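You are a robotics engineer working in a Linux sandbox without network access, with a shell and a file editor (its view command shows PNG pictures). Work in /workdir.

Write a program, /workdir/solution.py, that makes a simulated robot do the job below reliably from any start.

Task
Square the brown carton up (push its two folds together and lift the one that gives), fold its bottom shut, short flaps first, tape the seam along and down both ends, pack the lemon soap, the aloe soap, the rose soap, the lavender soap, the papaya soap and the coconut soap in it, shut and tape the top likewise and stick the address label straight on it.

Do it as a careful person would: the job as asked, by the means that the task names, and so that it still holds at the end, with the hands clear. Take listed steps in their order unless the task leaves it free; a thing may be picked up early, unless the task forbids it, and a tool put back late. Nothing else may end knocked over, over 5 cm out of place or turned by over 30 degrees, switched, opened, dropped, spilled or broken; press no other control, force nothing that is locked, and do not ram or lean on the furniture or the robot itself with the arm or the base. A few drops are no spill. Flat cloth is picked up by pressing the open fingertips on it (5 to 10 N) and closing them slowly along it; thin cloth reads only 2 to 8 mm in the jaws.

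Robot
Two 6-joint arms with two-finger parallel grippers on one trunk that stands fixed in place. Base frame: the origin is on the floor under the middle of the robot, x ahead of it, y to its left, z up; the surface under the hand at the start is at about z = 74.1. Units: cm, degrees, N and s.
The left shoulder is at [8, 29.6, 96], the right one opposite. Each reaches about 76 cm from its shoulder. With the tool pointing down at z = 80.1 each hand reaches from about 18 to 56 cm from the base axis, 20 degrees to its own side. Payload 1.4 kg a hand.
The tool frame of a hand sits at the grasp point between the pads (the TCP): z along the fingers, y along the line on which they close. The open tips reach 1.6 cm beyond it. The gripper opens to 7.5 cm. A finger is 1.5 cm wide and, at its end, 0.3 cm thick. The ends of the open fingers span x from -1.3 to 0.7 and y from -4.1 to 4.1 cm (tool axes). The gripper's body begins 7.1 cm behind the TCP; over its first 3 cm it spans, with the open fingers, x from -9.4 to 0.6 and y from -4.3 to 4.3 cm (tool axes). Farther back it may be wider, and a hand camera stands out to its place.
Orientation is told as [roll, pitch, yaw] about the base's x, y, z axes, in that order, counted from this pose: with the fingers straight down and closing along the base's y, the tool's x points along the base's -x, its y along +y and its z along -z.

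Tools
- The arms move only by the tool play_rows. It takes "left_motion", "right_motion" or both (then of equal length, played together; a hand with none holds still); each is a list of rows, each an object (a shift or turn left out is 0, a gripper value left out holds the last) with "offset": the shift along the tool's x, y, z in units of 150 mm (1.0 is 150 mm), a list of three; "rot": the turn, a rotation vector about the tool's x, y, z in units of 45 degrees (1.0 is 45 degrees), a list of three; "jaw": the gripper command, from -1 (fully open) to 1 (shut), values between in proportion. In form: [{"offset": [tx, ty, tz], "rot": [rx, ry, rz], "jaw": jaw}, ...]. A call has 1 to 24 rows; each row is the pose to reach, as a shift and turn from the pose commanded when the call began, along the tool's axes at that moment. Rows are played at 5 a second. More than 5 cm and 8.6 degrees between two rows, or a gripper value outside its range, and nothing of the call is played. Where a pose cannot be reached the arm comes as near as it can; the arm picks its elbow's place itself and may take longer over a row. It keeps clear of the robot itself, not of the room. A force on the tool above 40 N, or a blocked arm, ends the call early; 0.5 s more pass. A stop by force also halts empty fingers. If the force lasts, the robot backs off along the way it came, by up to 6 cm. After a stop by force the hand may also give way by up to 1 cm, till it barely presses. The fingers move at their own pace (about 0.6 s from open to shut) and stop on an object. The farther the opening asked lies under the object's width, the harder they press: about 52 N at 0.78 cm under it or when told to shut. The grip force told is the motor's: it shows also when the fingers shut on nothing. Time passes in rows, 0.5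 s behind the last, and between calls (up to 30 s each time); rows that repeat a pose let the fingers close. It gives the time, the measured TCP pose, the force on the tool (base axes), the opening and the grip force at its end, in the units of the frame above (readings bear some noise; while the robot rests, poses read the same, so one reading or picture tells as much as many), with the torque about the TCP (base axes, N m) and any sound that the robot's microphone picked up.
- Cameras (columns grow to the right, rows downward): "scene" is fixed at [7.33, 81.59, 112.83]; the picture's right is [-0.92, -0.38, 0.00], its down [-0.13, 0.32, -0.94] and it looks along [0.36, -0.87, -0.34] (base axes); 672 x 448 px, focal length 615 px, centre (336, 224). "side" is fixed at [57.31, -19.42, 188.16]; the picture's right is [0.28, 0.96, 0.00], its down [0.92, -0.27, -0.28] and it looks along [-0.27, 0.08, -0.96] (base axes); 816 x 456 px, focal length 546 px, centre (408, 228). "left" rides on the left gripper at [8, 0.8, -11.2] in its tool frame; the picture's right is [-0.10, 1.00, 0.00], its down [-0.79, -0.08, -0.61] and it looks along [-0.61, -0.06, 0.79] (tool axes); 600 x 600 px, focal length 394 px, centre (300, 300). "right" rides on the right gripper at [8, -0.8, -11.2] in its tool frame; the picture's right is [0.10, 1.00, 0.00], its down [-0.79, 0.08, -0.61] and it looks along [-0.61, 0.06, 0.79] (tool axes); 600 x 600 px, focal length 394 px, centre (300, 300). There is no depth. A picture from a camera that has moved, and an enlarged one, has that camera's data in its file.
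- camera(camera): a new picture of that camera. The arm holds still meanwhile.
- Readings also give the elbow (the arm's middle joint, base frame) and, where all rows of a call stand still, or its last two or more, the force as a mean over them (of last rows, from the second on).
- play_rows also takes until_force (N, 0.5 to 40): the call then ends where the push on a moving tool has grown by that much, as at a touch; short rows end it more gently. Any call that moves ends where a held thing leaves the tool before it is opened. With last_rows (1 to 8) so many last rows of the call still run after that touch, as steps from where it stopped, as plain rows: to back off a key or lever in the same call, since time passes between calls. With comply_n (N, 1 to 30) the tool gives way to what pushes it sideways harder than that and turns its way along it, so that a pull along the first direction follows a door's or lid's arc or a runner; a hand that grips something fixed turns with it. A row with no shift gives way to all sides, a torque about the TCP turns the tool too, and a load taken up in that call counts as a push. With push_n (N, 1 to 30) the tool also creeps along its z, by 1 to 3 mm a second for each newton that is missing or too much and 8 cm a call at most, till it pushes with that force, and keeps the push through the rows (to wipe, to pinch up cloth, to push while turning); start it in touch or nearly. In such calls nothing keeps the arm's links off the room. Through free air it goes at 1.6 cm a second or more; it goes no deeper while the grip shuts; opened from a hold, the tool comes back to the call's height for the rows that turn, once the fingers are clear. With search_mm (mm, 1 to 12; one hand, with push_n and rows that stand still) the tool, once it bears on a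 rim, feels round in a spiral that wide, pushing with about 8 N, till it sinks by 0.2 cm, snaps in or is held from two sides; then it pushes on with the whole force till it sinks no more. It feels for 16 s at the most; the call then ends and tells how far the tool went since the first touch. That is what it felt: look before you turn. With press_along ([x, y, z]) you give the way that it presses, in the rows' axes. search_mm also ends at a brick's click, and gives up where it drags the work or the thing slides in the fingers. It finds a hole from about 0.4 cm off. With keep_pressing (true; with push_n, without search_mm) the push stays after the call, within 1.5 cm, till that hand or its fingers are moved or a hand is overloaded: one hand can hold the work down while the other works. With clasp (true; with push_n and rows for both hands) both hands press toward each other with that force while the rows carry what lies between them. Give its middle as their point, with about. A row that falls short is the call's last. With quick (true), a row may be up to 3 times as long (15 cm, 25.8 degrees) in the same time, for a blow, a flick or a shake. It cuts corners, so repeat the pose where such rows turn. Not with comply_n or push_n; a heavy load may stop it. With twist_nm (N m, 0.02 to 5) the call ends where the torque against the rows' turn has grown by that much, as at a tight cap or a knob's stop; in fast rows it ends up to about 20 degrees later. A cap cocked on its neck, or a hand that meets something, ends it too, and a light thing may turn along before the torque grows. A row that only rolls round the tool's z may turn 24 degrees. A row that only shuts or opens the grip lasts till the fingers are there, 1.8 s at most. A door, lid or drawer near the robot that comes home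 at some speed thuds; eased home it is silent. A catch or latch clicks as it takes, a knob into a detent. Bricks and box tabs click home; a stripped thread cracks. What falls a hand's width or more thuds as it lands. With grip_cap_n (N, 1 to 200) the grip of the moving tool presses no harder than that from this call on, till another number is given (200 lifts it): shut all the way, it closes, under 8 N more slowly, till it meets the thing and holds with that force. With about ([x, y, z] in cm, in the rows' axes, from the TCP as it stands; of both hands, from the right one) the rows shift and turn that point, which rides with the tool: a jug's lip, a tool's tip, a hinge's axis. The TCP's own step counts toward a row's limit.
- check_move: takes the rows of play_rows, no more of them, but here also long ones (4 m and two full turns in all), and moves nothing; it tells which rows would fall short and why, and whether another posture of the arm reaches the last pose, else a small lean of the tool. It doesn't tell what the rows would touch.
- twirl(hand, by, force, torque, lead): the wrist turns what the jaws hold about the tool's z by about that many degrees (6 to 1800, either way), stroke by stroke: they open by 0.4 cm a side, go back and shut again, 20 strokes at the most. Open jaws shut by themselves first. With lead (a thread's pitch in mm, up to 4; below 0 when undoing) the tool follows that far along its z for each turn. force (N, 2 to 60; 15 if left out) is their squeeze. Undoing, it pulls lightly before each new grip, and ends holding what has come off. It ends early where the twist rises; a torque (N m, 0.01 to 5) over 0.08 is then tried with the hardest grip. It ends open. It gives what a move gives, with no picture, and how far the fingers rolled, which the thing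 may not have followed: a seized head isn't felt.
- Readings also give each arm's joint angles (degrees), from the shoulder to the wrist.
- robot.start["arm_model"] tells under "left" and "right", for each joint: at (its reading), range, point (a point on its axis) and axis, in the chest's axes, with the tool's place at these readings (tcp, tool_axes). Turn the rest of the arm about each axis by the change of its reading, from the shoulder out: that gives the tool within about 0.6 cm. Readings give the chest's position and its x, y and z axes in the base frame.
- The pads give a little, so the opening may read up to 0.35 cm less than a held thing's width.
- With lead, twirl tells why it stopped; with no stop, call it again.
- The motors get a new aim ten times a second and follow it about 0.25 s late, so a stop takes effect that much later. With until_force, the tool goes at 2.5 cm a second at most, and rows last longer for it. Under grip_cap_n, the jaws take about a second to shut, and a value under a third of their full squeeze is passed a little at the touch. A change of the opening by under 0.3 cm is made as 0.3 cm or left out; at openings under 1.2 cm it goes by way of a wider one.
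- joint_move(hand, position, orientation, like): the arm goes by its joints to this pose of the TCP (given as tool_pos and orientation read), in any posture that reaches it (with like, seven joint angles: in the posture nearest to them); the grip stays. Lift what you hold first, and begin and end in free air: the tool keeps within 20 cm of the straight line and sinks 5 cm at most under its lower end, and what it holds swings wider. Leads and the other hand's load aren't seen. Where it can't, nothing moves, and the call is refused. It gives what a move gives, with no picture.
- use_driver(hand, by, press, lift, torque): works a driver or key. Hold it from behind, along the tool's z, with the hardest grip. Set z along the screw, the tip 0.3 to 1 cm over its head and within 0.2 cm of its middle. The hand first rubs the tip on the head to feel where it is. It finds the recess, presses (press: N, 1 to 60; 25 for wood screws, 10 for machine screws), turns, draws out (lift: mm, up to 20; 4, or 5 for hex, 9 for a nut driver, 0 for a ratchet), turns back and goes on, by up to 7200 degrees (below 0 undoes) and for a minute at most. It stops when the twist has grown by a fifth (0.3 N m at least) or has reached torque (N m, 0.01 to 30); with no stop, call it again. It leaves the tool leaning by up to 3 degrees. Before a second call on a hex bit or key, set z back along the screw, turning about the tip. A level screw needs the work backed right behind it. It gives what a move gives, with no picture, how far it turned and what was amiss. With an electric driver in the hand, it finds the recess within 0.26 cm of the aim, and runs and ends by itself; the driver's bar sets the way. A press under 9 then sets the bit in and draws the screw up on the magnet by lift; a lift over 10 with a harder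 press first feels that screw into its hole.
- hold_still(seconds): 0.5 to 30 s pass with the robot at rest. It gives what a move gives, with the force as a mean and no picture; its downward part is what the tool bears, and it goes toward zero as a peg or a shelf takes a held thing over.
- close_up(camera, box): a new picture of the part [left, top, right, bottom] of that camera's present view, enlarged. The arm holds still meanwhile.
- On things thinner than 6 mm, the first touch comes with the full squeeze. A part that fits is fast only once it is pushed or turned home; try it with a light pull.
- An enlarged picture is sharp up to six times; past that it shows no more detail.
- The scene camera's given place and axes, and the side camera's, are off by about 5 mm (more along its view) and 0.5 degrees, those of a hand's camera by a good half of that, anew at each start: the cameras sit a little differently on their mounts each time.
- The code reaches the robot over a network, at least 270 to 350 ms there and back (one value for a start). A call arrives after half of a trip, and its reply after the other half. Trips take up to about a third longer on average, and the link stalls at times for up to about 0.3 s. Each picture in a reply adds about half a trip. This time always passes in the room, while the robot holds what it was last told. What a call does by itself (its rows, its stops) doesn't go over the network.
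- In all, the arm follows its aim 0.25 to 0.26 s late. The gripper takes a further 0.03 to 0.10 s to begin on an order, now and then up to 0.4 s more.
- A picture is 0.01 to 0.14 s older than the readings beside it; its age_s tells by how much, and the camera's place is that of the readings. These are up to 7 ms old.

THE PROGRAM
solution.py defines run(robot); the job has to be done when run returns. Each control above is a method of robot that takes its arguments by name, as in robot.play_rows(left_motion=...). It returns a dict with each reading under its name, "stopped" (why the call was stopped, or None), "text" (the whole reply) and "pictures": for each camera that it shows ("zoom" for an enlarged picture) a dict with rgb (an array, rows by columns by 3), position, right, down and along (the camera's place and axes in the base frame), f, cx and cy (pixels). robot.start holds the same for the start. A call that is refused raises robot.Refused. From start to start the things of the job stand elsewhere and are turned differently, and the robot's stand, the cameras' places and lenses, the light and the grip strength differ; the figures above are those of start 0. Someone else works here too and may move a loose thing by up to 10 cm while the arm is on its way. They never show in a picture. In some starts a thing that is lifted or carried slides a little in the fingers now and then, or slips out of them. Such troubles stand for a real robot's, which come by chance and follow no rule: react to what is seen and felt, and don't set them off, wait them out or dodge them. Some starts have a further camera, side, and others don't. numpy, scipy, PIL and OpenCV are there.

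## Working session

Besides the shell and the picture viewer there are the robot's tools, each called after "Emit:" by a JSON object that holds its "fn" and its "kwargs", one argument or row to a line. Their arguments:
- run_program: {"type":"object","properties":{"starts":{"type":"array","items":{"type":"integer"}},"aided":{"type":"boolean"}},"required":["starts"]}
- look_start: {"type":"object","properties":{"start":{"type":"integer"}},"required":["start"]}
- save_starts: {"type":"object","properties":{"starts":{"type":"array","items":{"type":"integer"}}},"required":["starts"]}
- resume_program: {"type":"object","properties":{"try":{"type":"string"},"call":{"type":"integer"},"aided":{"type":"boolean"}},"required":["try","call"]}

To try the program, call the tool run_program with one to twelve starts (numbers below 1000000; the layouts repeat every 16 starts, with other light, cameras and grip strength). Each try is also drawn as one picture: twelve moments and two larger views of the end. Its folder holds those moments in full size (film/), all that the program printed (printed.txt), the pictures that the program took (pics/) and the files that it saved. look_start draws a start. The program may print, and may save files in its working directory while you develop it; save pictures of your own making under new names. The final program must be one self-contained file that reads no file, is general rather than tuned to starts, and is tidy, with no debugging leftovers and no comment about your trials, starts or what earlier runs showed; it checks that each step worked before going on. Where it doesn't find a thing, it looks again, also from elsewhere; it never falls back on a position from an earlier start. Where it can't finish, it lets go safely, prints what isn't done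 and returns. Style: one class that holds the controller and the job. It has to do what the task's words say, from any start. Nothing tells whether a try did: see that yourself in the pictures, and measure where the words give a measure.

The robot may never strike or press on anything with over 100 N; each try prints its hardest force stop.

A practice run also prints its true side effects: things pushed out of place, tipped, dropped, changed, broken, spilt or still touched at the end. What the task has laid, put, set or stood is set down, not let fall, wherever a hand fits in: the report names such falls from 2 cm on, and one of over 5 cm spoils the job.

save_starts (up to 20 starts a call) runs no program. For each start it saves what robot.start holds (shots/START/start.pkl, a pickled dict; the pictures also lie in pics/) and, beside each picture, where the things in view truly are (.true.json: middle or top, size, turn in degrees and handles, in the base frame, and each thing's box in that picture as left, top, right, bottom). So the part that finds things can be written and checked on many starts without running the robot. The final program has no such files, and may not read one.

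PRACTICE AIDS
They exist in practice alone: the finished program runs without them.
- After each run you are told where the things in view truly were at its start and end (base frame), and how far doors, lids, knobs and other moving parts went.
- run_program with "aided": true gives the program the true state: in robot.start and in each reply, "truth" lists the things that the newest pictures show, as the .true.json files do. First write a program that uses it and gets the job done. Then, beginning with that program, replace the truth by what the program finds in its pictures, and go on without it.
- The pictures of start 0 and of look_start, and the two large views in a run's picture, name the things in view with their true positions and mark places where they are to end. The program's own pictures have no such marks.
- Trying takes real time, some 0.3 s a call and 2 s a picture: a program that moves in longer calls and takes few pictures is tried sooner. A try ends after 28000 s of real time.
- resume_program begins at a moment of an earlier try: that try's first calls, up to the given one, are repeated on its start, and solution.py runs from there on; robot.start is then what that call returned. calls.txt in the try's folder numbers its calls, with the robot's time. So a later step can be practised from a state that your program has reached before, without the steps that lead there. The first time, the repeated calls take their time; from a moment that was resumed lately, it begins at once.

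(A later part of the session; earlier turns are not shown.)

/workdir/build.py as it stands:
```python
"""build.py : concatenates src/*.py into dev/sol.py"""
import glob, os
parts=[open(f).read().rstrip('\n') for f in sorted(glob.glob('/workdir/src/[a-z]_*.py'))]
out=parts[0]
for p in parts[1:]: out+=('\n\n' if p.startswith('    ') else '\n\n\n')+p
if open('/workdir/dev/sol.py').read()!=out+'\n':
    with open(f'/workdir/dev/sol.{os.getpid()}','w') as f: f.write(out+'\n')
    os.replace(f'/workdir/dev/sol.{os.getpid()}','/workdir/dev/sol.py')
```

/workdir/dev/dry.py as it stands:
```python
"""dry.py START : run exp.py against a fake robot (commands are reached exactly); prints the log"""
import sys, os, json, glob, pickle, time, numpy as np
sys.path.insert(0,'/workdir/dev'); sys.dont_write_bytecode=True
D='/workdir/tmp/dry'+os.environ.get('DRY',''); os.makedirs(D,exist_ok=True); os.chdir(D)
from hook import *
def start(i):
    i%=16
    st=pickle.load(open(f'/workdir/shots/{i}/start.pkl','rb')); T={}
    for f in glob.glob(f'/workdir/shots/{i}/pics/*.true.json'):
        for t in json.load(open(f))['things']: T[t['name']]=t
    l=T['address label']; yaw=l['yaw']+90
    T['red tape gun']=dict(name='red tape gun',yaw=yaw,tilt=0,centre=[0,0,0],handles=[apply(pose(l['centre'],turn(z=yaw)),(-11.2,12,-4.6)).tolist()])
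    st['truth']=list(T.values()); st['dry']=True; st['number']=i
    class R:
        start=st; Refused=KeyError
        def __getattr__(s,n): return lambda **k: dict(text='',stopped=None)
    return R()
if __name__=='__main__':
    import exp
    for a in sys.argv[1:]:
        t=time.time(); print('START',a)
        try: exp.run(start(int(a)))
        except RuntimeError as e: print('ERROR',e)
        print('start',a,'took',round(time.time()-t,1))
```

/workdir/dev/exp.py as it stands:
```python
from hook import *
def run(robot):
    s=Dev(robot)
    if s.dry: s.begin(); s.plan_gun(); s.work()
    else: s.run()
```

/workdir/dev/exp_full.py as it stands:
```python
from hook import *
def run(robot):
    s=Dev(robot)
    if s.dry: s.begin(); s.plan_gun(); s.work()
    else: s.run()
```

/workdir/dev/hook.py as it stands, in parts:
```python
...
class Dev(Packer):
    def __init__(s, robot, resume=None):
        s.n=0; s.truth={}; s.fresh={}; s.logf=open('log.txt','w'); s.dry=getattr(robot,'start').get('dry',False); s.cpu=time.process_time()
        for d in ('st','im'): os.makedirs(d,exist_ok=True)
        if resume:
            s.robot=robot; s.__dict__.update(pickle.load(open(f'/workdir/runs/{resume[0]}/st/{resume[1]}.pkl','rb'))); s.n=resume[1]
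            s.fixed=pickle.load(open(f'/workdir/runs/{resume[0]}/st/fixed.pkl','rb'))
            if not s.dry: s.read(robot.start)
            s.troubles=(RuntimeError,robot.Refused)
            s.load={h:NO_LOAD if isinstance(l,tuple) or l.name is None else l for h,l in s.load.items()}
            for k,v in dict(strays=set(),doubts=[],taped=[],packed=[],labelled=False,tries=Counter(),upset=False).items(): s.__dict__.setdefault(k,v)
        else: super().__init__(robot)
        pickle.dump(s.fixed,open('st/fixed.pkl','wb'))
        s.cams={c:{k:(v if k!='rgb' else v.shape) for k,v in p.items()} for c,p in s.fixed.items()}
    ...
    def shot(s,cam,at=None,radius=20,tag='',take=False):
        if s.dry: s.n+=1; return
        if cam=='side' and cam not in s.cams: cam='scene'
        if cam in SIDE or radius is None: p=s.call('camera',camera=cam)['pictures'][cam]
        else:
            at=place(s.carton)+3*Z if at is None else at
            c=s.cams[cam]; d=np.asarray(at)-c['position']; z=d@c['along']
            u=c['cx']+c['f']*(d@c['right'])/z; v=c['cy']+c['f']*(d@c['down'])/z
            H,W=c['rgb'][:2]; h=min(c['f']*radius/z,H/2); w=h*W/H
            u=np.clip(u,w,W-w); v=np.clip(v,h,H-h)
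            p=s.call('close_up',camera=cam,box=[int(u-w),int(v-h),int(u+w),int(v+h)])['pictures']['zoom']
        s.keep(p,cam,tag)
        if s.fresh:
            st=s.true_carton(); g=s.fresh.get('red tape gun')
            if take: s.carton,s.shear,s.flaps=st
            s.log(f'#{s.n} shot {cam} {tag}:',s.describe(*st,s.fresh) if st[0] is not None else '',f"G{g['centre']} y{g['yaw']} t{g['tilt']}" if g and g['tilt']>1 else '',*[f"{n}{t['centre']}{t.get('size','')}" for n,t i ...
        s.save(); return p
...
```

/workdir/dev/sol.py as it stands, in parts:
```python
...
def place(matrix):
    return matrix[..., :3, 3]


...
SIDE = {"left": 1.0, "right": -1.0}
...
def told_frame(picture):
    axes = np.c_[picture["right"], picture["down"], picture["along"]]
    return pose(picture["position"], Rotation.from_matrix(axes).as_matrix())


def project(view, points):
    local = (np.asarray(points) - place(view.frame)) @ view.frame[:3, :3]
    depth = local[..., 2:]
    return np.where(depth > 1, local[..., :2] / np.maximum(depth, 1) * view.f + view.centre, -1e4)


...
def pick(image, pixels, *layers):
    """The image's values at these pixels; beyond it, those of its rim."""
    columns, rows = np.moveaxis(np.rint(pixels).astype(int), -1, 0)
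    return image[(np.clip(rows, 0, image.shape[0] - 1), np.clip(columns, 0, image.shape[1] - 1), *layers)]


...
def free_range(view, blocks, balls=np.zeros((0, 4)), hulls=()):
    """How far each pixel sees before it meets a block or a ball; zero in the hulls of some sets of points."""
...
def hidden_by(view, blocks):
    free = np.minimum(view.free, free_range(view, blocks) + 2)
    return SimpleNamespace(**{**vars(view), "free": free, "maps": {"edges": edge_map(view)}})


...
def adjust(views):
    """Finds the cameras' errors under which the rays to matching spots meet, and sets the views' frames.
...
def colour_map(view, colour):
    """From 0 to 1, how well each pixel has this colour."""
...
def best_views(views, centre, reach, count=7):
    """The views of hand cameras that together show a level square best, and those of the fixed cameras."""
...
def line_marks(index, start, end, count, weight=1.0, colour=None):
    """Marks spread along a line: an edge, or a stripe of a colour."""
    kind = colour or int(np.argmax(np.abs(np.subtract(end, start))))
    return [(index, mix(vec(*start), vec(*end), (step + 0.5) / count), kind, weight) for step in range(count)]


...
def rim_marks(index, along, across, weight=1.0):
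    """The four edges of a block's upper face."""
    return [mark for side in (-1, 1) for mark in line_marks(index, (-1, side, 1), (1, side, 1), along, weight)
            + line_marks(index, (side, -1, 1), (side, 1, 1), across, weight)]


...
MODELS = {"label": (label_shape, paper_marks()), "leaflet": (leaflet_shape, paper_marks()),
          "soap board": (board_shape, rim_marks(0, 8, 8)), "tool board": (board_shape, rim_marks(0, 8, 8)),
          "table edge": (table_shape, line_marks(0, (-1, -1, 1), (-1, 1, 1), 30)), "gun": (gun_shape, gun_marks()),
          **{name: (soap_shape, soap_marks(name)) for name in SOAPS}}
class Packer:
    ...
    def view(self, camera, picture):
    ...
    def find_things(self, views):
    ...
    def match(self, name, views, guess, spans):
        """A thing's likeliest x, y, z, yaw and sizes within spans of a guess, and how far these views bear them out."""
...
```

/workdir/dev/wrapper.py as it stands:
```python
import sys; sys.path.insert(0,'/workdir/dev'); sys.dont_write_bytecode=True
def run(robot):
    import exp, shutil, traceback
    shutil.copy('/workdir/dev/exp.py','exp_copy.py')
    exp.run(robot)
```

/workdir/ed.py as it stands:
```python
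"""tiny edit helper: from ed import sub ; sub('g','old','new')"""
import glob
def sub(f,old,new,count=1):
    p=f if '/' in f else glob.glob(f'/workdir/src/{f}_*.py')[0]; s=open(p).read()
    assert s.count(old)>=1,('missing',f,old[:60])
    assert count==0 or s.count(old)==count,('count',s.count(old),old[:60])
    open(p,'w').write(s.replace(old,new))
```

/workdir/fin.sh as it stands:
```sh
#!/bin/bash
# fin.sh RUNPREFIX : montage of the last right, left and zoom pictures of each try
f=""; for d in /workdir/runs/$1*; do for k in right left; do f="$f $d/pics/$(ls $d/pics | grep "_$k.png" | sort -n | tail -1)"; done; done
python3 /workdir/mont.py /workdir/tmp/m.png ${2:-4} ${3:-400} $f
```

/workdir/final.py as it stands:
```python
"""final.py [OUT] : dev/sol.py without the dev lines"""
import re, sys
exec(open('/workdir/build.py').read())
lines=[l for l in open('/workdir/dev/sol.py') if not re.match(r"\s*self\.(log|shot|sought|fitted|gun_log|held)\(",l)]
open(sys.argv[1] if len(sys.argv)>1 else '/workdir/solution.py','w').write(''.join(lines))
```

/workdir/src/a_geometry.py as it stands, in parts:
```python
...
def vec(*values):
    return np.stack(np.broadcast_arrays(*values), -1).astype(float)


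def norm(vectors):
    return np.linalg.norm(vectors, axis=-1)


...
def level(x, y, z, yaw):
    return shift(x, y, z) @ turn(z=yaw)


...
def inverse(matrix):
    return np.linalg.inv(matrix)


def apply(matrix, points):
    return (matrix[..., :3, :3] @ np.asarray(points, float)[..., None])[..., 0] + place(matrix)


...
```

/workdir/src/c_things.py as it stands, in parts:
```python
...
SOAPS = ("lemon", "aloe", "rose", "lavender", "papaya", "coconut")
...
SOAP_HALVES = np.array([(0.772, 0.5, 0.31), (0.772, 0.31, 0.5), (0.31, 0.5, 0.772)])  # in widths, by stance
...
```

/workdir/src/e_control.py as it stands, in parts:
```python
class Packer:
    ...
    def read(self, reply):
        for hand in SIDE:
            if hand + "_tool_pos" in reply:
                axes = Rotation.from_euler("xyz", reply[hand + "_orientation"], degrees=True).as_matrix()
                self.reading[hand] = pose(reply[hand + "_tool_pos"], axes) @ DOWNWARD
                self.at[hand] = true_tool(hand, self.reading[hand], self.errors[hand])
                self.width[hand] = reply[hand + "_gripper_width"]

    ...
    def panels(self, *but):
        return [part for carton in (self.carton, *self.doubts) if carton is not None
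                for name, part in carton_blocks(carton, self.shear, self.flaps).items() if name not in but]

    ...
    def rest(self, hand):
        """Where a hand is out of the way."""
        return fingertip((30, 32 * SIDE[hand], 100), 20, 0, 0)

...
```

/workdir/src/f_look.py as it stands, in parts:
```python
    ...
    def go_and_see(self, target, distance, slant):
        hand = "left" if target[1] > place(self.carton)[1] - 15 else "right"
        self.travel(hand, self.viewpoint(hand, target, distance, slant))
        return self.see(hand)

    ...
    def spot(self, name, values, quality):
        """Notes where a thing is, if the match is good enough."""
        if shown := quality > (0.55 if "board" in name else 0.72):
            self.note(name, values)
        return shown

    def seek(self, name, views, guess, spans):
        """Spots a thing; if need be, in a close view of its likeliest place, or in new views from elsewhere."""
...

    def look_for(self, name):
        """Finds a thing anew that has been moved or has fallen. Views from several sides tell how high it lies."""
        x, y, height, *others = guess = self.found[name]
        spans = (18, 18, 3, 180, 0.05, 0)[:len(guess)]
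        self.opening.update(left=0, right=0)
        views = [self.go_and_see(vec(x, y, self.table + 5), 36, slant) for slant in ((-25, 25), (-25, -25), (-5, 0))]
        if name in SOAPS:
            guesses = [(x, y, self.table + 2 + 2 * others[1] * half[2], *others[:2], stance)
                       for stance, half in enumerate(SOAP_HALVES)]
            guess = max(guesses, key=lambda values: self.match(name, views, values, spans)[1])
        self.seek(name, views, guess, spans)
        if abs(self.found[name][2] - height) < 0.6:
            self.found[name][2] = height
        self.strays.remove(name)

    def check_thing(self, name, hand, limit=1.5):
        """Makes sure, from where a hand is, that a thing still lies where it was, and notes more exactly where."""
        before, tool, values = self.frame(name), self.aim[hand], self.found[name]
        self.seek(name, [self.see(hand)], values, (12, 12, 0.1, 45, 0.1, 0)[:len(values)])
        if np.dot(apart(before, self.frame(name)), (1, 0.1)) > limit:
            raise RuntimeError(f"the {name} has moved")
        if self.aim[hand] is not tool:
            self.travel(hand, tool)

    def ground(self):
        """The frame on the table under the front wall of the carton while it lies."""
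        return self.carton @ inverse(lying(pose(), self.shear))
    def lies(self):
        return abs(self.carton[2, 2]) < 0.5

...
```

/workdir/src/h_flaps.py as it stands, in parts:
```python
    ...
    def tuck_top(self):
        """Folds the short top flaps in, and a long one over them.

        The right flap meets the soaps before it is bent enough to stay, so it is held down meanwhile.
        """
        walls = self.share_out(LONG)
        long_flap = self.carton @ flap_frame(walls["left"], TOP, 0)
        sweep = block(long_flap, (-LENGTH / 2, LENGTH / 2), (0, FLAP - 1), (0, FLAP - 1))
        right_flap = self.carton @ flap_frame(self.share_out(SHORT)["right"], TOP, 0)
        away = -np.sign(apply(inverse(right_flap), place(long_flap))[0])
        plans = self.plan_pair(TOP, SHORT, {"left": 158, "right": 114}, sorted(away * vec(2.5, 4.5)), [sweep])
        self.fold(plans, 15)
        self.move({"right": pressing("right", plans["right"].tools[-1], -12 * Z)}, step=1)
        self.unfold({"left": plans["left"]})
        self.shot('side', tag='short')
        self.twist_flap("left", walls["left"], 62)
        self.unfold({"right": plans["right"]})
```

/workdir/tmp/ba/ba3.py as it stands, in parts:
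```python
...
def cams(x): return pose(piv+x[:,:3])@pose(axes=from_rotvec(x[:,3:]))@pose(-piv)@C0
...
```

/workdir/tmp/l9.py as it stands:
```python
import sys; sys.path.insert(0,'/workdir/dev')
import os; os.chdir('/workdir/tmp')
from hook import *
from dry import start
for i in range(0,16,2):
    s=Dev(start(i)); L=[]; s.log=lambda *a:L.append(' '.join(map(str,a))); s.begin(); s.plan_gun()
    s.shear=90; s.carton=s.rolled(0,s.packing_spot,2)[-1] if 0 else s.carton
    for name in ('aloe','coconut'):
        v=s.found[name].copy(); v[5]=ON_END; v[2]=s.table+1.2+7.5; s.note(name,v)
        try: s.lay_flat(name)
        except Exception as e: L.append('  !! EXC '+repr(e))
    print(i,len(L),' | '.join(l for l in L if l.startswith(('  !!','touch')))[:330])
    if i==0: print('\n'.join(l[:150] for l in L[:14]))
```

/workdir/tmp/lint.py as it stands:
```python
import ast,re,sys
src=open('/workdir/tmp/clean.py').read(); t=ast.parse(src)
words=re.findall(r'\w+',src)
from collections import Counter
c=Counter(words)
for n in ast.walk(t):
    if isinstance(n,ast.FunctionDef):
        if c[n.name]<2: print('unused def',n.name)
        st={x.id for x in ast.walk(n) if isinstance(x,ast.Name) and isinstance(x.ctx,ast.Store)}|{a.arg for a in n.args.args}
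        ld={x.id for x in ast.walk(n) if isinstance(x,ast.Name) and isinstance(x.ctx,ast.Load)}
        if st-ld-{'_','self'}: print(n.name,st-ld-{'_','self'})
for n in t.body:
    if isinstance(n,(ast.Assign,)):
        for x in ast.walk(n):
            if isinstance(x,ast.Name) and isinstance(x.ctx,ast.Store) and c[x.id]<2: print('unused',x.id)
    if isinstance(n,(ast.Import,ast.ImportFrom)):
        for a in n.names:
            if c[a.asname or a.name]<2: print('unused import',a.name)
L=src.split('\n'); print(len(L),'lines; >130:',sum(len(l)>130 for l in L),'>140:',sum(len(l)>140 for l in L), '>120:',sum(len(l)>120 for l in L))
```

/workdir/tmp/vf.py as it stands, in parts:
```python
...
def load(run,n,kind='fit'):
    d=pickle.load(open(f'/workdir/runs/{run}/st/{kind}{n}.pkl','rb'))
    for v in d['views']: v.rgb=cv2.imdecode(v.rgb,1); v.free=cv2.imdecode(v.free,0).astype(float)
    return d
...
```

```bash
cd /workdir && cat > tmp/e1.py <<'E'
import sys; sys.path.insert(0,'/workdir')
from ed import sub
sub('d','''def hidden_by(view, blocks):
    free = np.minimum(view.free, free_range(view, blocks) + 2)
''','''def hidden_by(view, blocks, blanks):
    """The view without what lies behind some blocks, and without the pixels that show some others."""
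    free = np.minimum(view.free, free_range(view, blocks) + 2) * (free_range(view, blanks) > 200)
''')
sub('f','''        chosen = [hidden_by(view, self.panels()) for view in best_views(views, vec(*guess[:3]), max(spans[:2]))]
''','''        alike = self.furniture["leaflet"] if name in SOAPS else []
        chosen = [hidden_by(view, self.panels(), alike) for view in best_views(views, vec(*guess[:3]), max(spans[:2]))]
''')
sub('d','''    marks = rim_marks(0, 4, 3)
    for side in (-1, 1):
        marks += line_marks(0, (0.48 * side, -1, 1), (0.48 * side, 1, 1), 3, 0.2 if name == "coconut" else 1)
        marks += line_marks(0, (0.75 * side, -1, 1), (0.75 * side, 1, 1), 3, 3, name)
''','''    """A paper band runs round each soap. It hardly shows on the white one, and white tells less than other colours."""
    marks, (band, colour) = rim_marks(0, 4, 3), (0.2, 2) if name == "coconut" else (1, 3)
    for side in (-1, 1):
        marks += line_marks(0, (0.48 * side, -1, 1), (0.48 * side, 1, 1), 3, band)
        marks += line_marks(0, (0.75 * side, -1, 1), (0.75 * side, 1, 1), 3, colour, name)
''')
E
python3 tmp/e1.py && cat > tmp/sv.py <<'E'
"""rebuilds a run's survey from its pictures; sv.py K N [runs glob] runs find_things on every Nth"""
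import sys,glob,json; sys.path[:0]=['/workdir/dev']
import os; os.makedirs('/workdir/tmp/sv',exist_ok=True); os.chdir('/workdir/tmp/sv')
from hook import *
from dry import start
MOUNT=pickle.load(open('/workdir/runs/093_start112/st/0.pkl','rb'))['mount']
def survey(run):
    n=int(run.split('start')[1]); s=Dev(start(n%16)); s.dry=False; V=[]; cams={}
    s.log=lambda *a:0; s.fitted=lambda *a:0
    for h in SIDE: s.reading[h]=s.at[h]=s.rest(h); s.opening[h]=s.width[h]=0
    for f in sorted(glob.glob(run+'/pics/???_*.json')):
        p=json.load(open(f)); cam=f.split('_')[-1][:-5]
        if '/000_' in f: cams[cam]=p['position']; continue
        p['rgb']=cv2.imread(f[:-4]+'png')[:,:,::-1]
        if cam=='zoom': cam=min(cams,key=lambda c:norm(np.subtract(cams[c],p['position'])))
        elif V and V[-1].camera not in SIDE: break
        else: s.reading[cam]=s.at[cam]=told_frame(p)@inverse(MOUNT[cam])
        V.append(s.view(cam,p))
    c=os.path.basename(run)+'.pkl'
    if not os.path.exists(c):
        _,_,sup=adjust(V); pickle.dump(([v.frame for v in V],sup),open(c,'wb'))
    F,sup=pickle.load(open(c,'rb'))
    for v,f in zip(V,F): v.frame=f
    return s,[v for v in V if sup[v.camera]>25],pickle.load(open(f'/workdir/tmp/found{n%16}.pkl','rb'))['found']
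if __name__=='__main__':
    runs=sorted(sum((glob.glob('/workdir/runs/'+g) for g in sys.argv[3:]),[]))[::-1]
    for run in runs[int(sys.argv[1])::int(sys.argv[2])]:
        t=time.time()
        try: s,V,ref=survey(run)
        except Exception as e: print(run,'no survey',e); continue
        o=[]
        def sought(name,v,q,views):
            d=norm(v[:2]-ref[name][:2]); o.append(f"{name[:3]}{q*100:.0f}"+(f"!({d:.0f})" if d>2 else ''))
        s.sought=sought; s.go_and_see=lambda *a:V[0]; s.furniture['unseen']=[]
        try: s.find_things(V)
        except Exception as e: o.append(str(e))
        print(run[14:],*o,round(time.time()-t),flush=True)
E
python3 build.py; export OMP_NUM_THREADS=1; (nohup python3 tmp/sv.py 0 2 '09[0234]*' '08[79]*' > tmp/sv0.txt 2>&1 &) ; sleep 3; (nohup python3 tmp/sv.py 1 2 '09[0234]*' '08[79]*' > tmp/sv1.txt 2>&1 &) ; sleep 400; cat tmp/sv0.txt tmp/sv1.txt; ./fin.sh 094 4 380
```

```text
094_start125 lea96 tab98 lab97 gun99 too73 lem98 alo97 ros96 lav97 pap83 coc98 soa89 33
094_start123 lea96 tab99 lab96 gun89 too77 lem77 alo91 ros92 lav91 pap81 coc93 soa85 35
094_start121 lea92 tab99 lab98 gun96 too80 lem96 alo94 ros94 lav93 pap84 coc93 soa83 35
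094_start119 lea97 tab99 lab94 gun88 too83 lem97 alo95 ros93 lav95 pap74 coc94 soa83 33
093_start117 lea93 tab99 lab94 gun90 too75 lem87 alo89 ros87 lav90 pap83 coc85 soa87 33
093_start115 lea96 tab55 lab98 gun96 too81 lem92 alo91 ros92 lav93 pap95 coc95 soa84 33
093_start113 lea95 tab97 lab95 gun95 too80 lem88 alo89 ros88 lav90 pap89 coc91 soa83 34
093_start110 lea96 tab97 lab98 gun96 too76 lem91 alo91 ros92 lav90 pap88 coc92 soa85 34
092_start111 lea97 tab98 lab98 gun92 too80 lem93 alo94 ros94 lav93 pap91 coc97 soa86 33
092_start109 lea97 tab99 lab98 gun95 too79 lem94 alo92 ros95 lav96 pap86 coc95 soa89 33
092_start107 lea96 tab95 lab91 gun96 too81 lem86 alo91 ros94 lav92 pap79 coc94 soa84 33
092_start105 lea90 tab99 lab98 gun95 too79 lem90 alo91 ros93 lav91 pap91 coc89 soa86 32
094_start124 lea90 tab89 lab96 gun92 too73 lem88 alo77 ros87 lav79 pap78 coc95 soa90 35
094_start122 lea89 tab99 lab96 gun96 too77 lem90 alo92 ros93 lav90 pap87 coc82 soa89 35
094_start120 lea97 tab99 lab98 gun96 too79 lem92 alo93 ros90 lav92 pap81 coc92 soa82 35
094_start118 lea93 tab96 lab98 gun97 too80 lem86 alo86 ros89 lav84 pap88 coc88 soa86 33
093_start116 lea97 tab18!(4) lab98 gun96 too75 lem94 alo93 ros94 lav92 pap94 coc98 soa84 33
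093_start114 lea97 tab99 lab96 gun94 too79 lem92 alo91 ros96 lav92 pap92 coc95 soa83 32
093_start112 lea98 tab99 lab98 gun91 too84 lem92 alo93 ros96 lav95 pap93 coc96 soa91 34
093_start104 lea95 tab99 lab97 gun89 too73 lem95 alo94 ros89 lav92 pap67 pap92 coc94 soa81 34
092_start110 lea96 tab98 lab99 gun96 too75 lem90 alo91 ros93 lav92 pap87 coc92 soa84 34
092_start108 lea96 tab95 lab99 gun96 too79 lem95 alo95 ros98 lav95 pap91 coc97 soa88 32
092_start106 lea93 tab98 lab97 gun91 too78 lem93 alo94 ros90 lav93 pap77 coc92 soa85 32
092_start104 lea96 tab99 lab98 gun89 too72 lem96 alo94 ros89 lav93 pap67 pap79 coc91 soa79 31
```

View /workdir/tmp/m.png

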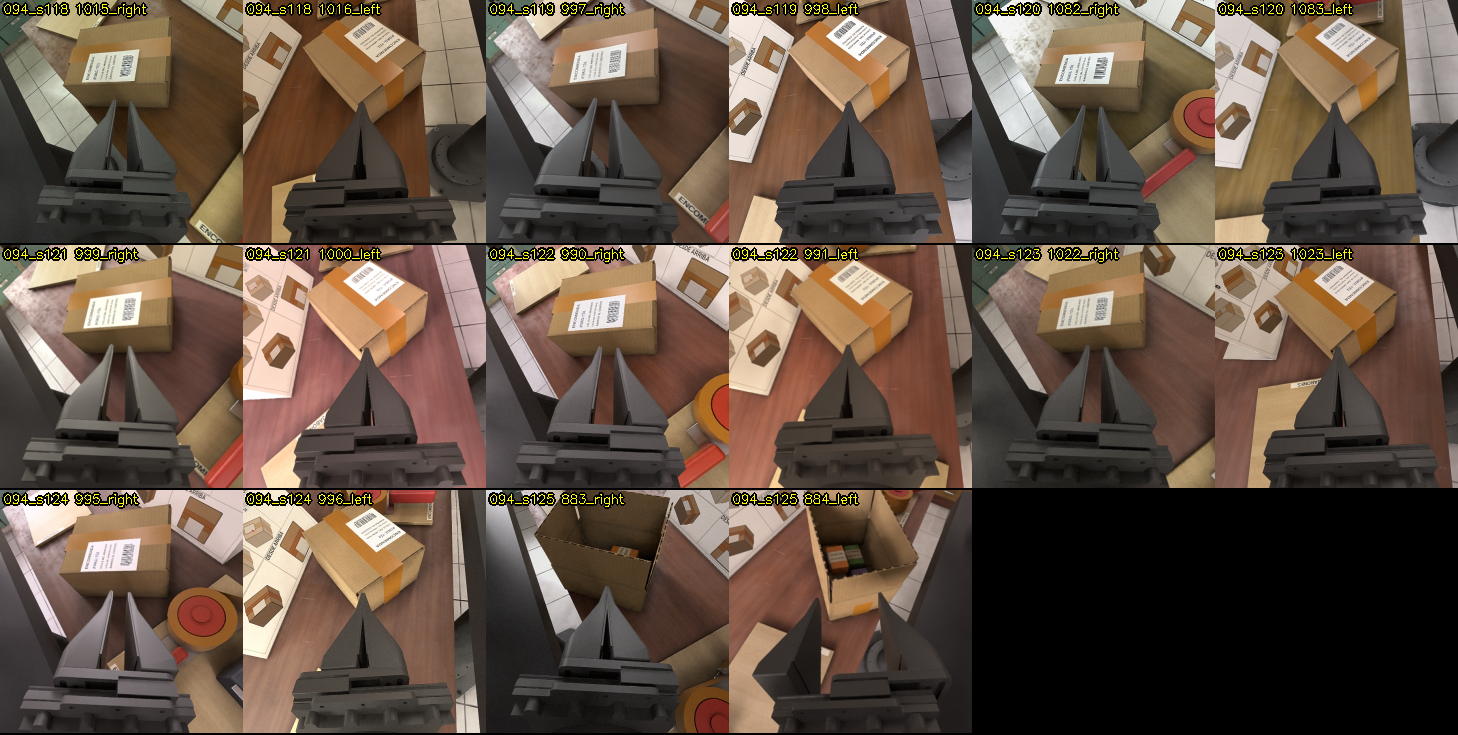

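```bash
cd /workdir && sleep 420; tail -n +13 tmp/sv0.txt | cut -c1-120; tail -n +13 tmp/sv1.txt | cut -c1-120; cat > tmp/sv2.py <<'E'
from sv import *
import sol
s,V,ref=survey('/workdir/runs/094_start125'); s.sought=lambda *a:0; s.furniture['unseen']=[]; s.find_things(V)
y=place(s.carton)[1]; L=s.furniture['leaflet']; M=MODELS['coconut'][1]
for w,leaf in((3,[]),(2,[]),(2,L)):
    MODELS['coconut']=(soap_shape,[(*m[:3],w if m[2]=='coconut' else m[3]) for m in M]); s.furniture['leaflet']=leaf
    print(w,bool(leaf),[(lambda v,q:(v[:2].round(),round(q,2)))(*s.match('coconut',V,(50,y+38,s.table+4.2,0,4.85,0),(32,28,.6,100,.6,0))) for _ in range(6)],flush=True)
E
cd tmp; OMP_NUM_THREADS=1 timeout 150 python3 sv2.py | sed 's/array//g'
```

```text
090_start99 lea95 tab59 lab98 gun98 too79 lem92 alo90 ros89 lav91 pap90 coc94 soa85 31
090_start97 lea97 tab99 lab97 gun94 too78 lem93 alo91 ros95 lav94 pap92 coc95 soa86 32
090_start95 lea94 tab98 lab99 gun97 too77 lem79 alo90 ros89 lav89 pap80 coc92 soa86 33
090_start103 lea87 tab99 lab89 gun95 too83 lem87 alo92 ros88 lav84 pap85 coc80 soa87 33
090_start101 lea96 tab98 lab96 gun92 too75 lem95 alo90 ros96 lav91 pap82 coc96 soa86 33
089_start95 lea94 tab98 lab99 gun97 too77 lem78 alo90 ros90 lav89 pap80 coc91 soa85 33
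089_start86 lea98 tab94 lab99 gun86 too82 lem96 alo92 ros96 lav94 pap93 coc95 soa88 32
089_start82 lea94 tab99 lab97 gun95 too76 lem80 alo89 ros92 lav94 pap81 coc92 soa81 32
087_start95 lea95 tab99 lab99 gun97 too77 lem79 alo90 ros90 lav88 pap79 coc92 soa85 34
087_start92 lea94 tab83 lab97 gun97 too75 lem90 alo93 ros95 lav94 pap94 coc96 soa89 32
087_start90 lea97 tab98 lab96 gun95 too75 lem95 alo94 ros96 lav96 pap92 coc95 soa86 33
087_start86 lea97 tab95 lab98 gun85 too82 lem96 alo92 ros95 lav94 pap94 coc93 soa89 34
087_start83 lea96 tab58 lab98 gun91 too78 lem83 alo82 ros94 lav91 pap79 coc96 soa78 32
090_start98 lea95 tab99 lab98 gun88 too77 lem89 alo91 ros96 lav95 pap93 coc94 soa82 32
090_start96 lea96 tab98 lab94 gun89 too82 lem94 alo94 ros97 lav94 pap96 coc97 soa89 31
090_start83 lea96 tab56 lab99 gun91 too78 lem85 alo82 ros94 lav91 pap80 coc94 soa79 32
090_start102 lea97 tab94 lab98 gun95 too80 lem96 alo93 ros96 lav94 pap88 coc95 soa85 33
090_start100 lea92!(3) tab11!(3) lab99!(5) gun97!(5) too81!(5) lem84!(5) alo89!(5) ros89!(5) lav90!(5) pap89!(6) coc89!(
089_start91 lea97 tab99 lab97 gun97 too79 lem91 alo90 ros91 lav91 pap89 coc96 soa87 33
089_start83 lea97 tab58 lab98 gun91 too78 lem84 alo83 ros94 lav92 pap81 coc95 soa79 32
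089_start52 lea96 tab37 lab95 gun93 too74 lem94 alo89 ros94 lav91 pap92 coc95 soa84 33
087_start94 lea93 tab99 lab95 gun98 too73 lem92 alo91 ros94 lav93 pap86 coc91 soa83 33
087_start91 lea98 tab99 lab97 gun97 too79 lem90 alo90 ros91 lav91 pap90 coc97 soa87 32
087_start88 lea96 tab99 lab97 gun95 too77 lem92 alo91 ros78 lav80 pap79 coc93 soa80 32
087_start84 lea96 tab40!(2) lab97 gun96 too76 lem96 alo92 ros97 lav94 pap94 coc95 soa85 33
087_start82 lea94 tab99 lab97 gun95 too76 lem81 alo89 ros92 lav92 pap81 coc92 soa82 31
3 False [(([38., 49.]), 0.98), (([38., 49.]), 0.99), (([38., 49.]), 0.99), (([38., 49.]), 0.98), (([38., 49.]), 0.99), (([38., 49.]), 0.98)]
2 False [(([38., 49.]), 0.98), (([38., 49.]), 0.98), (([38., 49.]), 0.98), (([38., 49.]), 0.98), (([38., 49.]), 0.98), (([38., 49.]), 0.98)]
2 True [(([38., 49.]), 0.98), (([38., 49.]), 0.98), (([38., 49.]), 0.98), (([38., 49.]), 0.98), (([38., 49.]), 0.98), (([38., 49.]), 0.98)]
```

```bash
cd /workdir && grep -m16 "SEEK\|gauge\|left':" runs/090_start100/log.txt | cut -c1-140; grep -m6 "SEEK\|gauge\|left':" runs/087_start84/log.txt | cut -c1-140; cat > tmp/sv2.py <<'E'
from sv import *
import sol
s,V,ref=survey('/workdir/runs/094_start125'); s.sought=lambda *a:0; s.furniture['unseen']=[]; s.find_things(V)
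y=place(s.carton)[1]; L=s.furniture['leaflet']; M=MODELS['coconut'][1]
for w,leaf in((3,[]),) if sys.argv[1]=='a' else ((2,L),):
    MODELS['coconut']=(soap_shape,[(*m[:3],w if m[2]=='coconut' else m[3]) for m in M]); s.furniture['leaflet']=leaf
    print(w,bool(leaf),Counter((lambda v,q:(*(v[:2]/3).round()*3,round(q,1)))(*s.match('coconut',V,(50,y+38,s.table+4.2,0,4.85,0),(32,28,.6,100,.6,0))) for _ in range(60)),flush=True)
E
cd tmp; export OMP_NUM_THREADS=1; timeout 500 python3 sv2.py a & sleep 3; timeout 500 python3 sv2.py b; wait; cat ../runs/094_start125/pics/726_left.json
```

```text
{'left': 2585, 'right': 2859, 'scene': 617, 'side': 657}
gauge [-0.1 -0.4  0. ]
#61 SEEK leaflet [58.9 -1.1 75.6 -8.2] q0.92 
#61 SEEK table edge [14.6 -3.8 75.3 -3.8] q0.11 
#61 SEEK label [ 45.8 -50.7  84.    6. ] q0.99 err[-0.2  0.4  0.3] 0.0
#61 SEEK gun [ 33.8 -39.7  79.4   6. ] q0.97 err[-0.4  0.4  0.1] -0.0
#61 SEEK tool board [ 43.5 -44.4  76.5   6.3  31.9  26.3] q0.81 
#61 SEEK lemon [ 50.   28.6  79.2 -14.8   4.7   0. ] q0.84 err[-0.2  0.3 -0.2] 0.2
#61 SEEK aloe [ 52.4  37.3  79.1 -15.1   4.8   0. ] q0.88 err[-0.2  0.3 -0.3] -0.1
#61 SEEK rose [ 40.   31.3  79.2 -14.3   4.8   0. ] q0.86 err[-0.3  0.3 -0.1] 0.7
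#61 SEEK lavender [ 42.3  40.1  79.1 -16.    4.8   0. ] q0.89 err[-0.2  0.3 -0.2] -1.0
#61 SEEK papaya [ 29.9  34.   79.3 -14.8   4.7   0. ] q0.88 err[-0.2  0.3 -0.1] 0.2
#61 SEEK coconut [ 32.3  42.8  79.1 -14.4   4.9   0. ] q0.88 err[-0.2  0.4 -0.2] 0.6
#61 SEEK soap board [41.5 35.3 76.5 75.  21.  29.9] q0.79 
#290 SEEK gun [ 33.8 -39.8  79.4   6.5] q1.00 err[-0.4  0.3  0.1] 0.5
#302 SEEK gun [ 30.5 -46.5  79.3  32.1] q1.00 err[-0.1  0.2  0.1] 0.1
{'left': 2757, 'right': 1910, 'scene': 371, 'side': 312}
gauge [-0.2  0.3 -0.1]
#61 SEEK leaflet [56.  -1.6 75.3 -6.4] q0.96 
#61 SEEK table edge [12.9 -7.  75.1  3.5] q0.18 
#61 SEEK label [ 41.  -50.5  83.7   6.4] q0.97 err[ 0.1 -0.   0.1] 0.4
#61 SEEK gun [ 29.1 -39.6  78.9   6.2] q0.97 err[ 0.1 -0.2 -0.1] 0.2
3 False Counter({(39.0, 48.0, 1.0): 58, (63.0, 15.0, 0.7): 2})
2 True Counter({(39.0, 48.0, 1.0): 60})
{"position": [46.33, 16.23, 94.12], "right": [-0.1258, 0.9694, -0.2109], "down": [0.4921, 0.2455, 0.8352], "along": [0.8614, 0.0013, -0.5079], "f": 394.4, "cx": 300.0, "cy": 300.0, "age_s": 0.041}
```

```bash
cd /workdir; cat > tmp/e1.py <<'E'
import sys; sys.path.insert(0,'/workdir')
from ed import sub
s=open('/workdir/src/f_look.py').read()
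a=s.index('    def look_for'); b=s.index('    def check_thing')
sub('f',s[a:b],'''    def look_for(self, name):
        """Finds a thing anew that has been moved or has fallen: round its last place, then round its board.

        Views from several sides tell how high it lies.
        """
        height, *others = self.found[name][2:]
        spans, views, matches = (18, 18, 3, 180, 0.05, 0)[:3 + len(others)], [], []
        stances = [(height, *others)]
        if name in SOAPS:
            stances = [(self.table + 2 + 2 * others[1] * half[2], *others[:2], stance)
                       for stance, half in enumerate(SOAP_HALVES)]
        self.opening.update(left=0, right=0)
        for x, y, *_ in (self.found[name], self.found["soap board" if name in SOAPS else "tool board"]):
            views += [self.go_and_see(vec(x, y, self.table + 5), 36, slant)
                      for slant in ((-25, 25), (-25, -25), (-5, 0))]
            matches += [self.match(name, views, (x, y, *stance), spans) for stance in stances]
            likeliest, quality = max(matches, key=lambda match: match[1])
            if quality > 0.85:
                break
        if not self.spot(name, likeliest, quality):
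            self.seek(name, views, likeliest, spans)
        if abs(self.found[name][2] - height) < 0.6:
            self.found[name][2] = height
        self.strays.remove(name)

''')
sub('h','{"left": 158, "right": 114}','{"left": 148, "right": 114}')
E
python3 tmp/e1.py; cat > tmp/sv3.py <<'E'
from sv import *
out={}
for run in sorted(glob.glob('/workdir/runs/09[0234]*'))[int(sys.argv[1])::2]:
    s,V,ref=survey(run); s.sought=lambda *a:0; s.furniture['leaflet']=[]
    for name in SOAPS:
        v,q=s.match(name,V,(*ref[name][:5],0),(6,4,2,5,.5,0))
        P=apply(level(*v[:4]),[(x*.75*.772*v[4],y*.33*v[4],0) for x in(-1,1) for y in(-1,0,1)])
        for w in V:
            px=project(w,P)
            if (pick(w.free,px)>norm(P-place(w.frame))).all():
                h=pick(cv2.cvtColor((cv2.GaussianBlur(w.rgb,(0,0),1)/w.cast/255).astype('f'),cv2.COLOR_RGB2HSV),px)
                h[:,0]=(h[:,0]+60)%360-60
                out.setdefault(name,[]).append((run[14:],w.camera,*np.median(h,0)*(1,100,100),pick(colour_map(w,name),px).mean()))
pickle.dump(out,open(f'col{sys.argv[1]}.pkl','wb'))
E
python3 build.py; cd tmp; export OMP_NUM_THREADS=1; timeout 550 python3 sv3.py 0 & sleep 3; timeout 550 python3 sv3.py 1; wait; python3 - <<'E'
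import pickle,numpy as np
A=[pickle.load(open(f'sv/col{i}.pkl','rb')) for i in(0,1)]
for n in A[0]:
    for cams in(('left','right'),('scene','side')):
        R=np.array([r[2:] for a in A for r in a[n] if r[1] in cams],float)
        print(n,cams[0],len(R),*[np.percentile(R[:,k],[1,10,50,90,99]).round() for k in range(3)],R[:,3].mean().round(2))
E
```

```text
Traceback (most recent call last):
  File "<stdin>", line 2, in <module>
FileNotFoundError: [Errno 2] No such file or directory: 'sv/col0.pkl'
```

```bash
cd /workdir/tmp; export OMP_NUM_THREADS=1; sed -i "s#09\[0234\]\*#09[34]*#" sv3.py; sed -i "s#^pickle.dump#    pickle.dump#" sv3.py; time (timeout 500 python3 sv3.py 0 & sleep 3; timeout 500 python3 sv3.py 1; wait); cat > col.py <<'E'
import pickle,numpy as np
A=[pickle.load(open(f'sv/col{i}.pkl','rb')) for i in(0,1)]
for n in A[0]:
    for cams in(('left','right'),('scene','side')):
        R=np.array([r[2:] for a in A for r in a[n] if r[1] in cams],float)
        print(n,cams[0],len(R),*[np.percentile(R[:,k],[1,10,50,90,99]).round() for k in range(3)],R[:,3].mean().round(2))
E
python3 col.py
```

```text
real	0m55.341s
user	1m42.418s
sys	0m1.462s
Traceback (most recent call last):
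  File "/workdir/tmp/col.py", line 2, in <module>
    A=[pickle.load(open(f'sv/col{i}.pkl','rb')) for i in(0,1)]
                   ~~~~^^^^^^^^^^^^^^^^^^^^^^^
FileNotFoundError: [Errno 2] No such file or directory: 'sv/col0.pkl'
```

```bash
cd /workdir; f=$(find . -name col0.pkl); echo $f; d=$(dirname $f); sed -i "s#sv/col#/workdir/$d/col#" tmp/col.py; python3 tmp/col.py
```

```text
./tmp/dry/col0.pkl
lemon left 164 [42. 46. 51. 61. 68.] [21. 29. 50. 65. 71.] [ 70.  79.  89.  99. 101.] 0.89
lemon scene 44 [40. 40. 46. 51. 58.] [39. 42. 64. 70. 74.] [ 69.  71.  84.  98. 100.] 0.91
aloe left 167 [ 91.  95. 104. 115. 124.] [12. 20. 32. 41. 44.] [52. 59. 72. 88. 96.] 0.92
aloe scene 43 [ 70.  88.  99. 113. 121.] [22. 25. 39. 46. 48.] [51. 53. 62. 82. 87.] 0.94
rose left 178 [-42. -27. -14.  -3.  38.] [ 8. 16. 27. 36. 40.] [ 69.  77.  90.  98. 100.] 0.92
rose scene 40 [-28. -20. -10.  -1.   9.] [24. 28. 35. 39. 41.] [ 68.  70.  81.  95. 100.] 0.96
lavender left 173 [248. 258. 269. 281. 288.] [ 8. 16. 25. 32. 33.] [ 55.  62.  76.  93. 100.] 0.95
lavender scene 44 [-29. 257. 272. 292. 295.] [16. 16. 27. 34. 37.] [53. 56. 65. 80. 91.] 0.9
papaya left 149 [23. 26. 29. 36. 42.] [16. 34. 56. 71. 74.] [67. 76. 89. 97. 99.] 0.76
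papaya scene 39 [19. 20. 28. 30. 31.] [42. 48. 67. 75. 78.] [67. 70. 79. 89. 98.] 0.93
coconut left 144 [  4.  35.  91. 213. 267.] [ 1.  2.  5. 10. 13.] [ 73.  83.  93. 100. 102.] 1.0
coconut scene 39 [  0.  19.  46. 116. 260.] [ 0.  3.  9. 19. 20.] [ 68.  78.  86.  97. 100.] 0.93
```

```bash
cd /workdir; python3 tmp/l9.py | grep -c EXC; grep "STEP\|TROUBLE" runs/093_start116/log.txt | sed -n 14,24p; cat mk.py
```

```text
0
#442 STEP drag
#463 STEP pack lemon
#501 STEP pack aloe
#512 TROUBLE stopped in row 5 (left hand): the held thing left the tool; the commanded pose is now the measured one
#512 STEP recover
#541 TROUBLE the aloe can't be found
#541 STEP recover
#571 TROUBLE the aloe can't be found
#571 STEP recover
#603 TROUBLE the aloe can't be found
#603 STEP recover
"""mk.py RUN CALL [code] : exp.py = the job resumed from that call (or the given code)"""
import sys
open('/workdir/dev/exp.py','w').write(f"from hook import *\ndef run(robot):\n    s=Dev(robot,('{sys.argv[1]}',{sys.argv[2]}))\n    "+(sys.argv[3] if len(sys.argv)>3 else 's.work()')+'\n')
```

```bash
cd /workdir; python3 mk.py 093_start116 512 "s.upset=True
    while (step:=s.next_step()) and 'rose' not in s.packed: s.attempt(*step)"; cp dev/wrapper.py solution.py; grep -A6 "^#511" runs/093_start116/log.txt | cut -c1-170 | head -12
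```

```text
#511 t1144 take_soap<pack |L [45.3 37.9 86. ] e[-0.2 -0. -0.9] F[-1 1 -2] w4.5  
#512 t1147 travel<put_in |L [47.2 25.3 91.8] e[1.6 -12.6 4.8] F[1 0 0] w0.0 stopped in row 5 (left hand): the held thing left the tool; the commanded pose is now the meas
#512 TROUBLE stopped in row 5 (left hand): the held thing left the tool; the commanded pose is now the measured one
#512 STEP recover
#513 t1149 withdraw<free_hand |R [27.9 -32.3 106.8] e[-0.1 -0.1 -0.4] F[-1 0 -1] w0.0  
#514 t1151 withdraw<free_hand |L [45.6 25.6 98.6] e[-0. -0. -0.9] F[-2 0 -1] w0.0  
#515 joint_move 
```

Emit:
{"fn": "resume_program", "kwargs": {
  "try": "093_start116",
  "call": 512,
  "aided": true
}}

```text
start 116: the program ran to its end; ended at 1409 s after 122 calls; force stops 0; side effects: none; picture: runs/095_start116/film.png
truly, at the start (base frame, cm): brown carton middle [26.9, 0.6, 75.4], turned -80.0 degrees; lemon soap middle [45.7, 28.5, 77.9], turned 75.0 degrees; brown carton inside top [22.5, -0.2, 83.6], turned -80.0 degrees; aloe soap middle [48.0, 37.5, 77.9], turned 75.0 degrees; rose soap middle [35.2, 31.2, 77.9], turned 75.0 degrees; lavender soap middle [37.6, 40.3, 77.9], turned 75.0 degrees; papaya soap middle [24.8, 34.0, 77.9], turned 75.0 degrees; coconut soap middle [27.2, 43.0, 77.9], turned 75.0 degrees; address label middle [41.1, -50.8, 83.8], turned -84.0 degrees; brown carton left wall middle [26.4, 3.5, 76.1], turned to 2.0 degrees (shut 90.0, open 0.0); soap board middle [37.0, 35.6, 75.8], turned 75.0 degrees; brown carton left top flap middle [35.0, 5.0, 76.1], turned to 0.0 degrees (shut 90.0, open 0.0); brown carton left bottom flap middle [17.8, 2.1, 76.1], turned to 0.0 degrees (shut 90.0, open 0.0); brown carton front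 top flap middle [35.9, 2.1, 75.4], turned to 0.0 degrees (shut 90.0, open 0.0); brown carton front bottom flap middle [17.9, -1.0, 75.4], turned to 0.0 degrees (shut 90.0, open 0.0); brown carton back wall middle [29.6, -15.2, 76.3], turned to 178.0 degrees (shut 90.0, open 0.0)
truly, at the end (base frame, cm): brown carton middle [41.0, 6.1, 80.4], turned -46.0 degrees; lemon soap middle [42.1, -2.7, 77.5], turned 44.0 degrees; brown carton inside top [35.1, 0.5, 76.0], turned -46.0 degrees; aloe soap middle [36.4, -5.2, 77.5], turned 42.0 degrees; rose soap middle [37.3, 3.0, 77.4], turned 44.0 degrees; lavender soap middle [37.6, 40.3, 77.9], turned 75.0 degrees; papaya soap middle [24.8, 34.0, 77.9], turned 75.0 degrees; coconut soap middle [27.2, 43.0, 77.9], turned 75.0 degrees; address label middle [41.1, -50.8, 83.8], turned -84.0 degrees; brown carton left top flap middle [27.4, 8.5, 89.2], turned to -1.5 degrees (shut 90.0, open 0.0); brown carton back top flap middle [29.4, -5.4, 89.6], turned to 1.4 degrees (shut 90.0, open 0.0); brown carton right top flap middle [43.0, -7.8, 89.2], turned to -1.2 degrees (shut 90.0, open 0.0); brown carton front top flap middle [41.0, 6.1, 89.6], turned to -0.2 degrees (shut 90.0, open 0.0); brown carton left wall middle [27.4, 8.4, 80.4], turned to 88.7 degrees (shut 90.0, open 0.0); brown carton back wall middle [29.4, -5.4, 80.4], turned to 91.3 degrees (shut 90.0, open 0.0); brown carton right wall middle [42.9, -7.8, 80.4], turned to 88.7 degrees (shut 90.0, open 0.0)
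truly, parts that move: brown carton left wall turns from 90 (shut) to 0 (open) degrees: 2 at the start, 2 to 135 on the way, 88.7 at the end; brown carton left top flap turns from 90 (shut) to 0 (open) degrees: 0 at the start, -1.5 to 0 on the way, -1.5 at the end; brown carton left bottom flap turns from 90 (shut) to 0 (open) degrees: 0 at the start, -0.7 to 158.2 on the way, 90 at the end; brown carton front top flap turns from 90 (shut) to 0 (open) degrees: 0 at the start, -0.7 to 1.3 on the way, -0.2 at the end; brown carton front bottom flap turns from 90 (shut) to 0 (open) degrees: 0 at the start, 0 to 90.5 on the way, 90.3 at the end; brown carton back wall turns from 90 (shut) to 0 (open) degrees: 178 at the start, 45 to 178 on the way, 91.3 at the end; brown carton back top flap turns from 90 (shut) to 0 (open) degrees: 0 at the start, -0.6 to 1.9 on the way, 1.4 at the end; brown carton back bottom flap turns from 90 (shut) to 0 (open) degrees: 0 at the start, -12.8 to 90.4 on the way, 90.3 at the end
```

```bash
cd /workdir; ls runs | tail -3; wc -l solution.py; grep "STEP\|TROUBLE\|SEEK\|lay_flat" runs/095_start116/log.txt | cut -c1-150
```

```text
094_start124
094_start125
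095_start116
5 solution.py
#512 STEP recover
#523 SEEK aloe [ 47.2  33.3  82.3 -23.1   4.4   0. ] q0.52 err[-1.1  0.8  0.9] -2.1
#523 SEEK aloe [48.2 31.7 82.9 70.9  4.5  1. ] q0.60 err[-0.1 -0.8  1.4] -88.1
#523 SEEK aloe [ 48.4  32.4  82.8 -16.4   4.5   2. ] q0.91 err[ 0.1 -0.1  1.4] 4.6
#531 STEP lay_flat aloe
#532 t1201 travel<lay_flat |R [29. -31.9 101.2] e[-0.1 0.1 -0.2] F[-1 0 0] w0.0  
#534 t1209 travel<lay_flat |L [44.1 33.5 88.6] e[-0.2 0.1 0.2] F[0 0 0] w0.0  
#535 t1210 steer<lay_flat |L [44.1 33.5 88.5] e[-0.2 0.1 0.1] F[-1 0 0] w0.0  
#536 t1213 steer<lay_flat |L [44.4 33.3 83.5] e[0.1 -0.1 0.4] F[0 -1 0] w0.0  
#538 t1217 steer<lay_flat |L [50.4 31.7 82.9] e[-0. 0.2 0.2] F[-3 1 0] w0.0  
#539 t1219 steer<lay_flat |L [50.2 31.7 87.1] e[-0.2 0.2 -1. ] F[1 -1 0] w0.0  
#549 SEEK aloe [ 54.9  29.5  78.1 150.2   4.4   0. ] q0.88 err[ 0.5 -0.2 -1. ] -1.8
#549 SEEK aloe [ 54.3  28.8  78.7 -27.8   4.4   1. ] q0.78 err[-0.1 -0.9 -0.4] 0.2
#549 SEEK aloe [ 51.8  31.3  81.1 -32.7   4.4   2. ] q0.61 err[-2.6  1.6  2. ] -4.7
#555 STEP pack aloe
#558 SEEK aloe [ 55.3  28.8  78.1 152.8   4.3   0. ] q0.93 err[ 0.9 -0.9 -1. ] 0.8
#596 STEP pack rose
#599 SEEK rose [ 35.3  31.1  79.4 -14.9   4.5   0. ] q1.00 err[ 0.1 -0.1 -0.1] 0.1
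```

```bash
cd /workdir; cp dev/exp_full.py dev/exp.py; python3 final.py tmp/clean.py; python3 tmp/lint.py; python3 final.py; cp solution.py dev/solution_096.py; grep -c "self.log\|self.shot" solution.py
```

```text
unused def __init__
unused ON_SIDE
2125 lines; >130: 0 >140: 0 >120: 0
0
```

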